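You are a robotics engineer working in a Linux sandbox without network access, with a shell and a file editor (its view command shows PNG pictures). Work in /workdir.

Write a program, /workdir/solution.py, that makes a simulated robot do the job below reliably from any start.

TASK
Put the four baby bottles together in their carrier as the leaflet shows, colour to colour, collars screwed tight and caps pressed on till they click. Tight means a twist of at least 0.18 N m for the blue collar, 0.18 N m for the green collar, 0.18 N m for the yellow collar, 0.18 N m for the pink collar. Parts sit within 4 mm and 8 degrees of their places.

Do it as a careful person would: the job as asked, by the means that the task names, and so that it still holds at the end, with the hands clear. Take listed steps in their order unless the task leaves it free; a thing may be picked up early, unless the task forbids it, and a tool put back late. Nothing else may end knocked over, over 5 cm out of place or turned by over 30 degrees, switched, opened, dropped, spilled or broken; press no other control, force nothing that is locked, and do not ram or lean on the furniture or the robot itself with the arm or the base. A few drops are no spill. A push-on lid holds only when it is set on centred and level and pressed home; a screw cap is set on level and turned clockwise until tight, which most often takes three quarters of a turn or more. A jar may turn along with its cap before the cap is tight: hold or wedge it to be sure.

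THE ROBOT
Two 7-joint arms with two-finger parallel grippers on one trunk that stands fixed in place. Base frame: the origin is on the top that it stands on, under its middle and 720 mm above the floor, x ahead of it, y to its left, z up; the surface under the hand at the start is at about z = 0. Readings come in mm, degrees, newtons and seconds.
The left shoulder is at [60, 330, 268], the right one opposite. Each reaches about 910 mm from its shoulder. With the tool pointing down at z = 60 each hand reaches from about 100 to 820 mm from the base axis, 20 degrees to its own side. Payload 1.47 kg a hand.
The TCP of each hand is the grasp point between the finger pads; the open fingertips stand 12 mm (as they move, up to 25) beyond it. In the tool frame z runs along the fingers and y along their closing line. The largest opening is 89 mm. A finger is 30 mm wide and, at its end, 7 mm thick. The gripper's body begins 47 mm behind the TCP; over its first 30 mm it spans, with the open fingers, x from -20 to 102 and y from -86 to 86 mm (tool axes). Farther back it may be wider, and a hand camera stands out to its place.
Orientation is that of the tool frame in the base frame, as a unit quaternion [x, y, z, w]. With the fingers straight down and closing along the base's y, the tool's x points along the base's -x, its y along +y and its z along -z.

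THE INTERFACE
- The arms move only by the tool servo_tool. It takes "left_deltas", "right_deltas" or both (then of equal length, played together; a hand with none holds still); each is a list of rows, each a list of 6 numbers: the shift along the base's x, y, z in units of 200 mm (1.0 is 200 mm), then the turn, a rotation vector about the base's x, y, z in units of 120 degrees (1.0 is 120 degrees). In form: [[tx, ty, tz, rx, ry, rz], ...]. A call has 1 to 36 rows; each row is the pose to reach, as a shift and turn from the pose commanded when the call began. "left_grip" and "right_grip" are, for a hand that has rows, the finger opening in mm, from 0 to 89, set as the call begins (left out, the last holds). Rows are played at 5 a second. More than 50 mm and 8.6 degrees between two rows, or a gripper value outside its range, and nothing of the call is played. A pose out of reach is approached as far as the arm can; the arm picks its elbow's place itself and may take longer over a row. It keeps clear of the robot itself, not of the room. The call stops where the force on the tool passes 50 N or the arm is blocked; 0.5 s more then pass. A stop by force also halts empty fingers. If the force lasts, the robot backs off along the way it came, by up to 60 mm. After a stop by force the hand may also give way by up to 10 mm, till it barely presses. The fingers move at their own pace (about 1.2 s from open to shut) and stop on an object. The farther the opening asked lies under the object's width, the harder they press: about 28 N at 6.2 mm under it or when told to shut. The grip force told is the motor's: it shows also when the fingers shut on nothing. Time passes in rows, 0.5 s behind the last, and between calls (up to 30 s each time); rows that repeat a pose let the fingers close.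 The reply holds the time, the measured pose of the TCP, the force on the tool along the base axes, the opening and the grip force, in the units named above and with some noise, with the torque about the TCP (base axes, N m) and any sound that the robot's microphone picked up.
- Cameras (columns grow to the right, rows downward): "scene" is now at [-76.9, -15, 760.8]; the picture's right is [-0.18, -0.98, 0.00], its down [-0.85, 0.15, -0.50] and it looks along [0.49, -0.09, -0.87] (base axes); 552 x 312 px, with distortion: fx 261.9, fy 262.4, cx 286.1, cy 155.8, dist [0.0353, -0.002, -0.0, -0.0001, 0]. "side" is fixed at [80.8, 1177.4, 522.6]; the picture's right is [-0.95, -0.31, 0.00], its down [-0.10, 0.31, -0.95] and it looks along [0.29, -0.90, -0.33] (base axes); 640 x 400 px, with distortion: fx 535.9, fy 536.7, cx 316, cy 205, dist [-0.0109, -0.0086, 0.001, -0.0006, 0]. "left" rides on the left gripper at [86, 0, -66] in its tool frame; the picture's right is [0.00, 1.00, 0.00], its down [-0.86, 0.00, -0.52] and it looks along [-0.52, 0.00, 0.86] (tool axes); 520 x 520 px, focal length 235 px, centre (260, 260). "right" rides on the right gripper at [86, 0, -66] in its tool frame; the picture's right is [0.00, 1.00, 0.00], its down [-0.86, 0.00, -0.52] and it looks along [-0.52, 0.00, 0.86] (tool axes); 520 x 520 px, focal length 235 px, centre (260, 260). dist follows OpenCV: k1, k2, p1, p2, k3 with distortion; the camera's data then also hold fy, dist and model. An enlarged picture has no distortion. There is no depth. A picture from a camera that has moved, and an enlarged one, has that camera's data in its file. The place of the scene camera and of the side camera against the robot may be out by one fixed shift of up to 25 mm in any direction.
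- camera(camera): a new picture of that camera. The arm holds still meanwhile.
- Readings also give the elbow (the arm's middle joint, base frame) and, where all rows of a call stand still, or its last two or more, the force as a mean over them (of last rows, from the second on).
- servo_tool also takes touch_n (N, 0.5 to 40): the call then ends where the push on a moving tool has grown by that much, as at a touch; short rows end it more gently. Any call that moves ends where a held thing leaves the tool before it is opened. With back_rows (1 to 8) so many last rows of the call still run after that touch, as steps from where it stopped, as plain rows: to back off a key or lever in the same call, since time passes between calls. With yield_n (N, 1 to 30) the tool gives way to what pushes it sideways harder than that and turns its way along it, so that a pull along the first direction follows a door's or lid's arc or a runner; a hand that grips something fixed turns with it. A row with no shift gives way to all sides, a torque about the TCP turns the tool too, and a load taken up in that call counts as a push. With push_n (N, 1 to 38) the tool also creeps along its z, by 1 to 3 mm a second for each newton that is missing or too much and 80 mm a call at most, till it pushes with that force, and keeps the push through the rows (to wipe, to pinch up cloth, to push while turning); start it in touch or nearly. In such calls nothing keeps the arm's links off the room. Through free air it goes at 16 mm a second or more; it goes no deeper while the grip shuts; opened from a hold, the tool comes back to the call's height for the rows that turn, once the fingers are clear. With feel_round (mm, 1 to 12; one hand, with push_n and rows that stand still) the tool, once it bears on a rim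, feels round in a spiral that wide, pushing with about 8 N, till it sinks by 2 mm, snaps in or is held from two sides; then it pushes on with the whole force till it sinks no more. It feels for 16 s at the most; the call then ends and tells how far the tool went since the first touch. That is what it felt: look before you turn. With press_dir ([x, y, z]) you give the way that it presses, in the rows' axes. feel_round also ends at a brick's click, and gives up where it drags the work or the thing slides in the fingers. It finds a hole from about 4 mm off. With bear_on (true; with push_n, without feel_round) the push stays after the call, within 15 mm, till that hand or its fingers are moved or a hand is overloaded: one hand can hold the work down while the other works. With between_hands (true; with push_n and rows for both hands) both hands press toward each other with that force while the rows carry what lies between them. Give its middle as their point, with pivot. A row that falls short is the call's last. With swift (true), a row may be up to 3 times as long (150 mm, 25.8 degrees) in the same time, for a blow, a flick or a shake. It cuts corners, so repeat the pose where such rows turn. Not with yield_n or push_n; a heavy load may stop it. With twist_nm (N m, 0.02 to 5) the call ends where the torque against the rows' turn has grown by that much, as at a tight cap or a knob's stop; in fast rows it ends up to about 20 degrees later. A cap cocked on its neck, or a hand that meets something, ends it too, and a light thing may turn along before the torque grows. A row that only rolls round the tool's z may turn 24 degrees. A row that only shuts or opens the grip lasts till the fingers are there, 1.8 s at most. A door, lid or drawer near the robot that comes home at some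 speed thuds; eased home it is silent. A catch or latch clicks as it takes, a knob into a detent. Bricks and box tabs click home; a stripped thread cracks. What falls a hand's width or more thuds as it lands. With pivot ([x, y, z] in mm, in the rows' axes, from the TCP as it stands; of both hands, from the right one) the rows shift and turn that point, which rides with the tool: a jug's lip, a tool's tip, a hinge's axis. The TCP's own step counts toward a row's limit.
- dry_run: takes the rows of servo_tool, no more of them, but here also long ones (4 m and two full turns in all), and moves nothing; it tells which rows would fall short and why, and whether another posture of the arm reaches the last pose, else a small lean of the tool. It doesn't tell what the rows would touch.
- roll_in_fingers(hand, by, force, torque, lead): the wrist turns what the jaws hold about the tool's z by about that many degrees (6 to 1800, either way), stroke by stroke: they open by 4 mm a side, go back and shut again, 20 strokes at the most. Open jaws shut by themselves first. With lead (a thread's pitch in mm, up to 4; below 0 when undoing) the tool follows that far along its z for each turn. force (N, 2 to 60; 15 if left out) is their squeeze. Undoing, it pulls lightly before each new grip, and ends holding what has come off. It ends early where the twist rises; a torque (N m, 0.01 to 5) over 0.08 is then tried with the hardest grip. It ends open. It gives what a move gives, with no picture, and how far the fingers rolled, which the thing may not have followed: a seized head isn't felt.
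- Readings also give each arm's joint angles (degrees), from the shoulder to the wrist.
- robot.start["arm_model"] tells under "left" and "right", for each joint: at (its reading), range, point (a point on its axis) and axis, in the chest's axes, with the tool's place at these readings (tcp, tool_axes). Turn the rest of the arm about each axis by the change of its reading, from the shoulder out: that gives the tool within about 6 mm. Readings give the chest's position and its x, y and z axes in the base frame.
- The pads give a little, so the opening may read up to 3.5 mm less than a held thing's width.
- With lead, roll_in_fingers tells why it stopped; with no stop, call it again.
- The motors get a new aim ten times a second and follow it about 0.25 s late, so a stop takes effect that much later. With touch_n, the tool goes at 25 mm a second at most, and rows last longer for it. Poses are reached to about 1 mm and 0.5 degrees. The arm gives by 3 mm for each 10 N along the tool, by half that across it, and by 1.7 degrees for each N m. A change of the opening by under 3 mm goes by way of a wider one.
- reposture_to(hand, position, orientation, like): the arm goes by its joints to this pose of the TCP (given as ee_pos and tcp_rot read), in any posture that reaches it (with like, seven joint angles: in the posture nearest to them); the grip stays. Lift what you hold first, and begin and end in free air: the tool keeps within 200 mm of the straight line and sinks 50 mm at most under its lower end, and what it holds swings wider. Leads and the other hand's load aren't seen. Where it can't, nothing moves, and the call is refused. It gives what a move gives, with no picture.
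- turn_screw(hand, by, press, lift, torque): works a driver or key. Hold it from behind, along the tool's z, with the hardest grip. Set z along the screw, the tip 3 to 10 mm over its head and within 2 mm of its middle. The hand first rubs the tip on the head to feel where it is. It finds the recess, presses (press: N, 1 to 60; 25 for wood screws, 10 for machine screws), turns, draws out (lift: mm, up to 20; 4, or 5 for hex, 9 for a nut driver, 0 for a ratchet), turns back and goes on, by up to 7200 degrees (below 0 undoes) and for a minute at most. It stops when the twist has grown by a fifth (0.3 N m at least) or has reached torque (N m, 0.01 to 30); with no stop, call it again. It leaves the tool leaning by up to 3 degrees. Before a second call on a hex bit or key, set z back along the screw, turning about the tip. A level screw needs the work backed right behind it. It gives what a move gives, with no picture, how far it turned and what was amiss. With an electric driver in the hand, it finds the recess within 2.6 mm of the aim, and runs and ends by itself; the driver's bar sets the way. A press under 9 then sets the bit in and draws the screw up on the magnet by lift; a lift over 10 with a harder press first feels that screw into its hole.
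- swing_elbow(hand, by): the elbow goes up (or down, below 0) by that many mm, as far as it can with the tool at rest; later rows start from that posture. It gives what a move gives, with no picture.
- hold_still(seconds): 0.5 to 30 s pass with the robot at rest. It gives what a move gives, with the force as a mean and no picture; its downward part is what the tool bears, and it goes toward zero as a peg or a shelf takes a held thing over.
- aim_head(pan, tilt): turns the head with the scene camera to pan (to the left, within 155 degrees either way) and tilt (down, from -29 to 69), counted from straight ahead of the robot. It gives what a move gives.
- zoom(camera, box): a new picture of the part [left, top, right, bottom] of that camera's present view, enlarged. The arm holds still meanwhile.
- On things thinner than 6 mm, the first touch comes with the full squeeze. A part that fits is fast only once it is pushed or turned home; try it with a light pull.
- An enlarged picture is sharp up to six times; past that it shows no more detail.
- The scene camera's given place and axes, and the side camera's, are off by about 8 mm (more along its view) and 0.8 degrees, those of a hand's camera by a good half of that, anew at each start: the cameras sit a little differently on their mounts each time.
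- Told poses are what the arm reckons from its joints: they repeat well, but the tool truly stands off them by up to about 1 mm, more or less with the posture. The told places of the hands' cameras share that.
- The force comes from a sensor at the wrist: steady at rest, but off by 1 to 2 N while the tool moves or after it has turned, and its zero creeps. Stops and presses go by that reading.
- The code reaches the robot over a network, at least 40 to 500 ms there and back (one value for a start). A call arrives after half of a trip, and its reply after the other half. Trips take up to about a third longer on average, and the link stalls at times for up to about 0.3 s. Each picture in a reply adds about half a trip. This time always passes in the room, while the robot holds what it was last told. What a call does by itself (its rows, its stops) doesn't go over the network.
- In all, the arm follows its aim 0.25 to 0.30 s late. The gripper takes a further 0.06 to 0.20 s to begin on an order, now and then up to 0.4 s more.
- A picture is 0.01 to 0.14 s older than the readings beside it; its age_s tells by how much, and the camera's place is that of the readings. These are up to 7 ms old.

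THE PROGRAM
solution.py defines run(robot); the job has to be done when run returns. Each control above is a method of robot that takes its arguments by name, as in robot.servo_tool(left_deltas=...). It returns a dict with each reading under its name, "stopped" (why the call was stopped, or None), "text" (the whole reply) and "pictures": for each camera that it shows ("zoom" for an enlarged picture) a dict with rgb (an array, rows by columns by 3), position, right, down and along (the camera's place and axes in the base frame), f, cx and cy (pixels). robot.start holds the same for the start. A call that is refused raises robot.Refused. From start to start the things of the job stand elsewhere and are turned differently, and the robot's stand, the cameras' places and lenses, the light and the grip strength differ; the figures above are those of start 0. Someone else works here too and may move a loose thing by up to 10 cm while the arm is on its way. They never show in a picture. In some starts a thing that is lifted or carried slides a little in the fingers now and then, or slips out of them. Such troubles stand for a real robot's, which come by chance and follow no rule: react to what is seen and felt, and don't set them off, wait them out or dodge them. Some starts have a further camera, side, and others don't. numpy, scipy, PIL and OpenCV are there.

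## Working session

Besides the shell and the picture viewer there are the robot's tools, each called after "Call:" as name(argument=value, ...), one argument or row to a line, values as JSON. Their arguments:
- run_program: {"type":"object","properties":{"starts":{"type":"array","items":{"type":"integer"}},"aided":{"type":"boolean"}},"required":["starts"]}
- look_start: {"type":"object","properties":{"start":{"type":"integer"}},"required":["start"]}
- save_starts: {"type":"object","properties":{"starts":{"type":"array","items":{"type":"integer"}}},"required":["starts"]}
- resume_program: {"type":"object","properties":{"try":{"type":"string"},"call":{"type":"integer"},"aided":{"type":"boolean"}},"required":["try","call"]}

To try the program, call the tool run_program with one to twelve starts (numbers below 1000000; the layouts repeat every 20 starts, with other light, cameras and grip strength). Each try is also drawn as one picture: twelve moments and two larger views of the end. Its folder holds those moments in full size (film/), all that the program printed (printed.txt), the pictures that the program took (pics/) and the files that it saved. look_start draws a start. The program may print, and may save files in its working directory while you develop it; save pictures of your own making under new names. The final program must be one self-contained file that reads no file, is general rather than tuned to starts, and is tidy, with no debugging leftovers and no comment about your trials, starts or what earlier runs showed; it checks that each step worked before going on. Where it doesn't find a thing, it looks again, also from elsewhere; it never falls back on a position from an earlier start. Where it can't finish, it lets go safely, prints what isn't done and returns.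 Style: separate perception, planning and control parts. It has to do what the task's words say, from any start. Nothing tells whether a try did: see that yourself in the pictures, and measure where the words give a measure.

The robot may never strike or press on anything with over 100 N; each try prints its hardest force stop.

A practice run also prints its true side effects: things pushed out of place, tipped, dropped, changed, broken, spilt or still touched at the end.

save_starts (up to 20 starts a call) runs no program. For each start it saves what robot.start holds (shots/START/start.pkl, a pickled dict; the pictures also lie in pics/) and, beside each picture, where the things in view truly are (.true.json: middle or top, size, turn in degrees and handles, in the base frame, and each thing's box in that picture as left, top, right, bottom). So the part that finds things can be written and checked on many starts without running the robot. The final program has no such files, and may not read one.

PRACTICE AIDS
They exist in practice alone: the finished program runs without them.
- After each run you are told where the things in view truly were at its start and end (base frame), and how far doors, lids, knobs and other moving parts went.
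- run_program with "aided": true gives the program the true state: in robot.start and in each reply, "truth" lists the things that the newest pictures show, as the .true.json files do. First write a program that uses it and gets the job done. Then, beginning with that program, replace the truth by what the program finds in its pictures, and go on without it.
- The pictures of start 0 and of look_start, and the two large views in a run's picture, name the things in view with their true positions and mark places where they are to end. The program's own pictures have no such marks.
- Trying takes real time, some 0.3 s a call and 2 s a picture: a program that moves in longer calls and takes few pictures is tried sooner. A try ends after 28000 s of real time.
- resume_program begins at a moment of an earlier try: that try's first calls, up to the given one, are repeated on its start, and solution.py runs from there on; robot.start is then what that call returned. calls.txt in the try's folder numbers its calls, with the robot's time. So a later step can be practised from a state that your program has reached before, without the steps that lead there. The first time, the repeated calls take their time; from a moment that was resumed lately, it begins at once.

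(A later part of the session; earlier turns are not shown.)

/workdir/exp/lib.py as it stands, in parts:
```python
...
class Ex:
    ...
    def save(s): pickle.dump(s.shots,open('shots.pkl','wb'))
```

View /tmp/ends042.png

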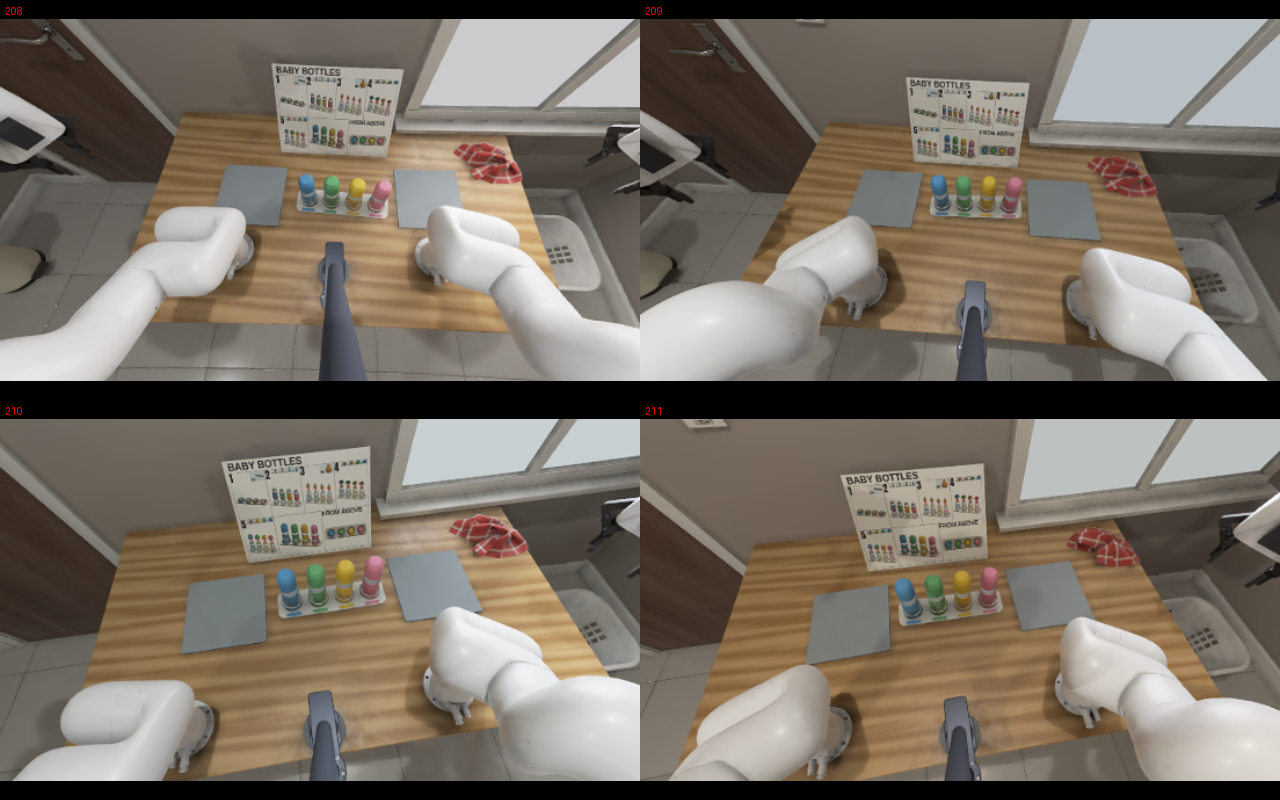

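View /workdir/runs/042_start210/film.png

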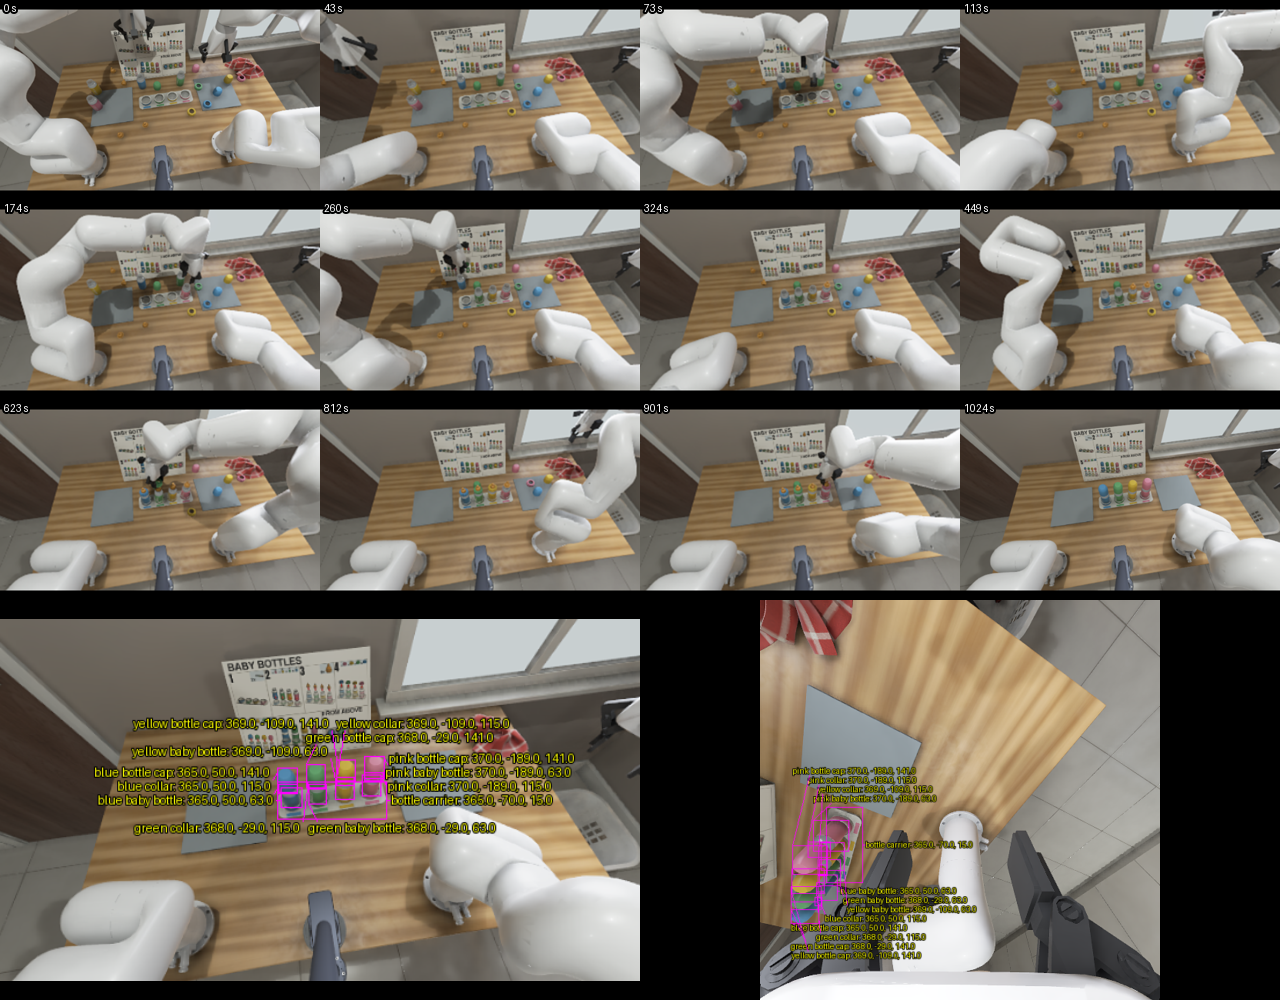

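```bash
cd /workdir; ls runs/042_start210/film; ls runs/042_start210/pics | tail -70 | tr '\n' ' '; echo; ls runs/042_start208/pics | tail -40 | tr '\n' ' '; echo; tail -60 runs/042_start208/calls.txt | cut -c1-230
```

```text
00_0s.png
01_43s.png
02_73s.png
03_113s.png
04_174s.png
05_260s.png
06_324s.png
07_449s.png
08_623s.png
09_812s.png
10_901s.png
11_1024s.png
423_zoom.json 423_zoom.png 424_right.json 424_right.png 431_zoom.json 431_zoom.png 436_zoom.json 436_zoom.png 469_zoom.json 469_zoom.png 470_right.json 470_right.png 477_zoom.json 477_zoom.png 484_right.json 484_right.png 485_zoom.json 485_zoom.png 488_right.json 488_right.png 489_zoom.json 489_zoom.png 493_right.json 493_right.png 494_zoom.json 494_zoom.png 497_right.json 497_right.png 498_zoom.json 498_zoom.png 501_zoom.json 501_zoom.png 502_right.json 502_right.png 509_zoom.json 509_zoom.png 514_zoom.json 514_zoom.png 547_zoom.json 547_zoom.png 548_right.json 548_right.png 555_zoom.json 555_zoom.png 561_zoom.json 561_zoom.png 564_zoom.json 564_zoom.png 565_right.json 565_right.png 573_zoom.json 573_zoom.png 579_zoom.json 579_zoom.png 582_zoom.json 582_zoom.png 583_right.json 583_right.png 590_zoom.json 590_zoom.png 596_zoom.json 596_zoom.png 599_zoom.json 599_zoom.png 600_right.json 600_right.png 608_zoom.json 608_zoom.png 614_zoom.json 614_zoom.png 
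460_right.json 460_right.png 468_zoom.json 468_zoom.png 474_zoom.json 474_zoom.png 477_zoom.json 477_zoom.png 478_right.json 478_right.png 485_zoom.json 485_zoom.png 491_zoom.json 491_zoom.png 495_zoom.json 495_zoom.png 496_right.json 496_right.png 503_zoom.json 503_zoom.png 509_zoom.json 509_zoom.png 512_zoom.json 512_zoom.png 513_right.json 513_right.png 521_zoom.json 521_zoom.png 524_zoom.json 524_zoom.png 530_zoom.json 530_zoom.png 535_zoom.json 535_zoom.png 536_right.json 536_right.png 543_zoom.json 543_zoom.png 550_zoom.json 550_zoom.png 
443 755.5 s servo_tool
444 755.6 s zoom
445 756.4 s dry_run
446 759.6 s servo_tool
447 759.7 s zoom
448 759.9 s camera
449 763.2 s servo_tool
450 766.3 s servo_tool
451 768.2 s servo_tool
452 769.4 s servo_tool
453 769.7 s dry_run
454 773.4 s servo_tool
455 773.4 s zoom
456 774.8 s servo_tool
457 777.6 s servo_tool
458 779.5 s servo_tool
459 780.7 s servo_tool
460 782.0 s servo_tool
461 782.0 s zoom
462 783.0 s dry_run
463 786.6 s servo_tool
464 786.7 s zoom
465 786.9 s camera
466 790.1 s servo_tool
467 793.2 s servo_tool
468 794.9 s servo_tool
469 796.1 s servo_tool
470 796.4 s dry_run
471 800.5 s servo_tool
472 800.5 s zoom
473 801.1 s dry_run
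474 802.6 s servo_tool
475 802.7 s zoom
476 804.1 s servo_tool
477 806.9 s servo_tool
478 808.8 s servo_tool
479 810.0 s servo_tool
480 811.3 s servo_tool
481 811.4 s zoom
482 818.3 s servo_tool
483 819.5 s servo_tool
484 819.9 s dry_run
485 824.1 s servo_tool
486 824.2 s zoom
487 824.4 s camera
488 829.2 s servo_tool
489 832.2 s servo_tool
490 834.4 s servo_tool
491 835.6 s servo_tool
492 835.8 s dry_run
493 839.7 s servo_tool
494 839.8 s zoom
495 841.1 s servo_tool
496 844.1 s servo_tool
497 845.8 s servo_tool
498 847.6 s servo_tool
499 848.8 s servo_tool
500 848.9 s zoom
501 849.6 s dry_run
502 853.4 s servo_tool
```

```bash
cd /workdir; cat > /tmp/m2.py <<'E'
from PIL import Image, ImageDraw
def mont(fs,cols,path,sz=330):
    rows=(len(fs)+cols-1)//cols
    M=Image.new('RGB',(sz*cols,sz*rows))
    for i,f in enumerate(fs):
        im=Image.open(f).convert('RGB'); im.thumbnail((sz,sz))
        ImageDraw.Draw(im).text((4,4),f.split('start')[1],fill=(255,0,0))
        M.paste(im,((i%cols)*sz,(i//cols)*sz))
    M.save(path)
a='runs/042_start208/pics/'
b='runs/042_start210/pics/'
mont([a+x+'.png' for x in ['512_zoom','521_zoom','524_zoom','530_zoom','535_zoom','543_zoom','550_zoom','536_right']]+[b+x+'.png' for x in ['547_zoom','555_zoom','564_zoom','573_zoom','582_zoom','590_zoom','599_zoom','608_zoom']],4,'/tmp/chk.png')
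im=Image.open('runs/042_start210/film/09_812s.png').crop((250,140,420,240)).resize((1020,600),Image.LANCZOS); im.save('/tmp/c210.png')
im=Image.open('runs/042_start208/film/'+sorted(__import__('os').listdir('runs/042_start208/film'))[-1]).crop((270,150,420,240)).resize((1050,630),Image.LANCZOS); im.save('/tmp/c208.png')
E
python3 /tmp/m2.py
```

```text
(no output)
```

View /tmp/chk.png

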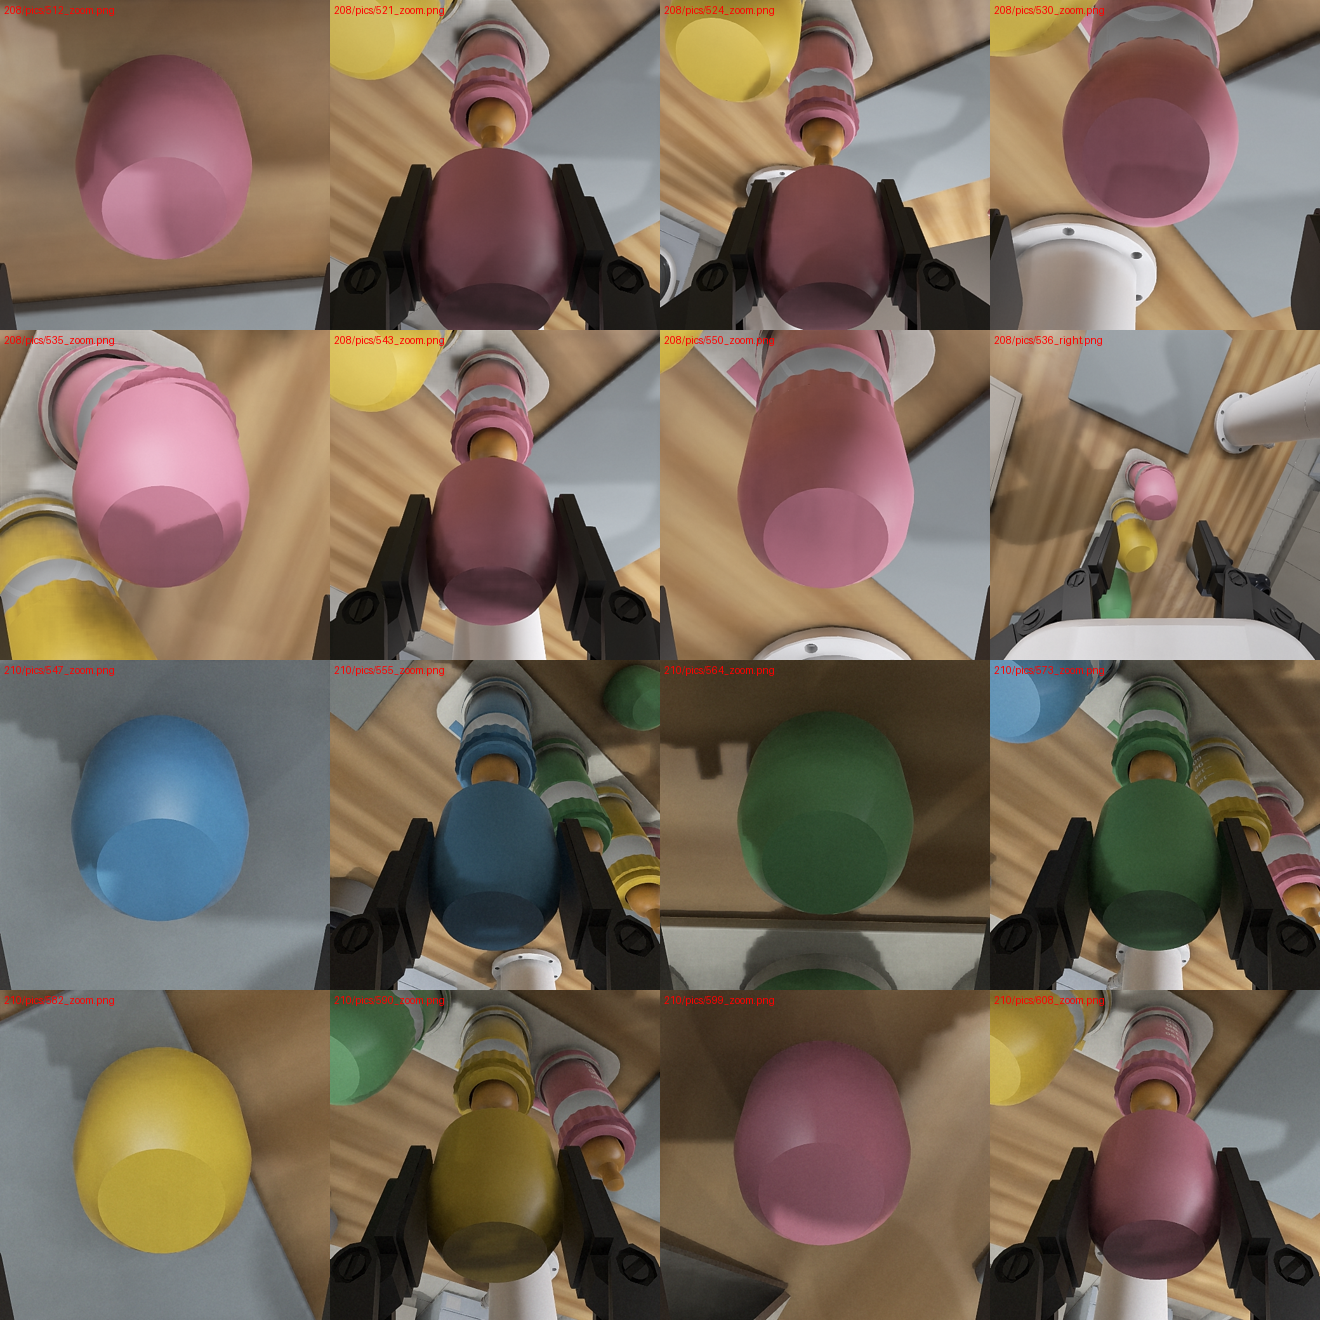

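View /tmp/c210.png

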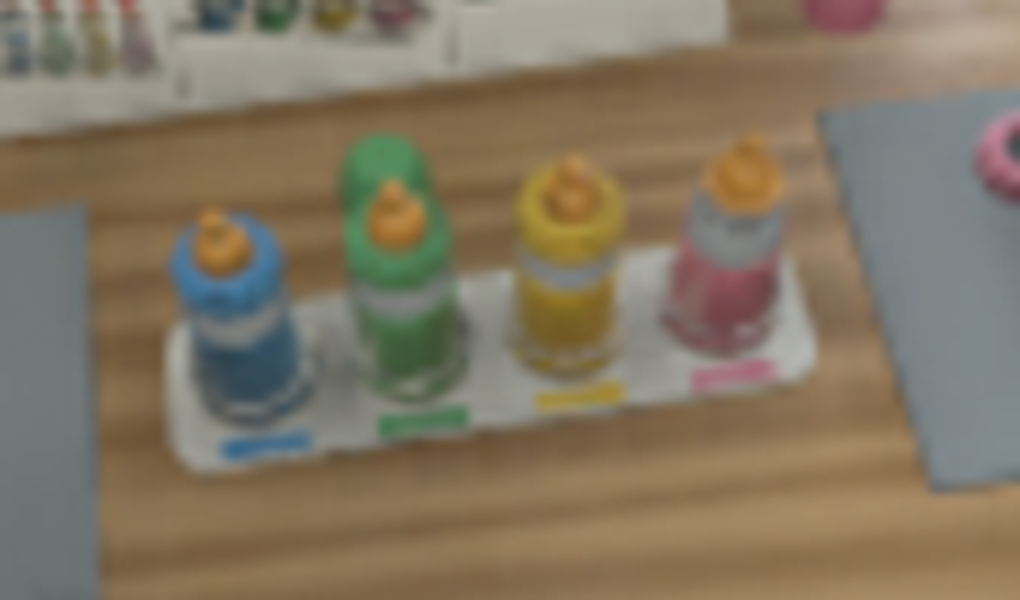

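View /tmp/c208.png

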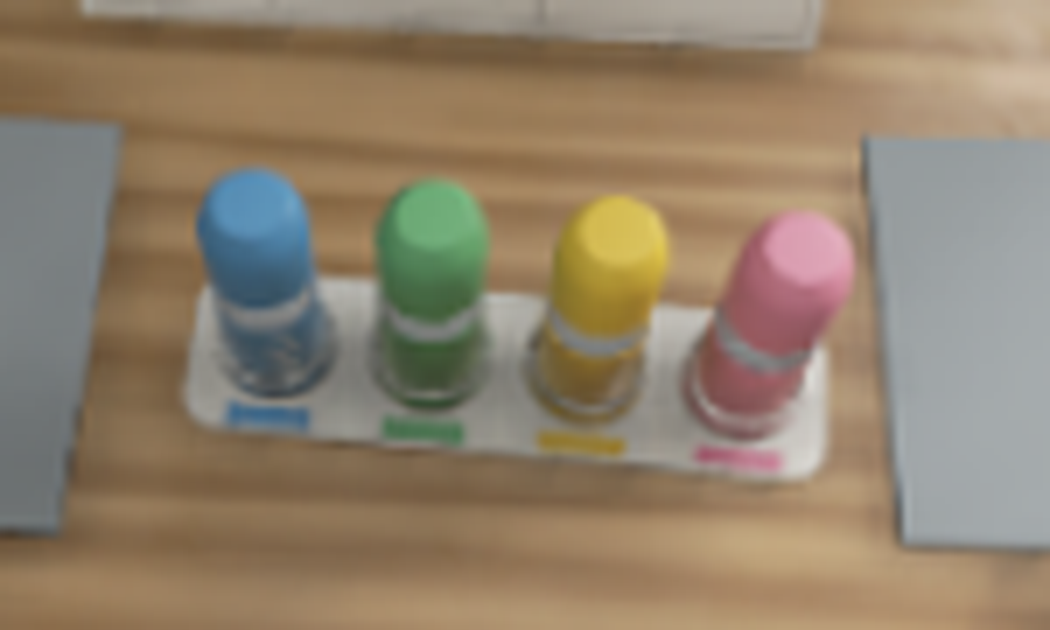

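```bash
cd /workdir; cmp solution.py runs/042_start211/solution.py && cmp solution.py runs/041_start200/solution.py && echo "same file in both batches"; grep -nE "open\(|pickle|imwrite|\.save\(|truth|np\.load" solution.py; python3 -c "import ast;ast.parse(open('solution.py').read());print('parses')"
```

```text
same file in both batches
parses
```

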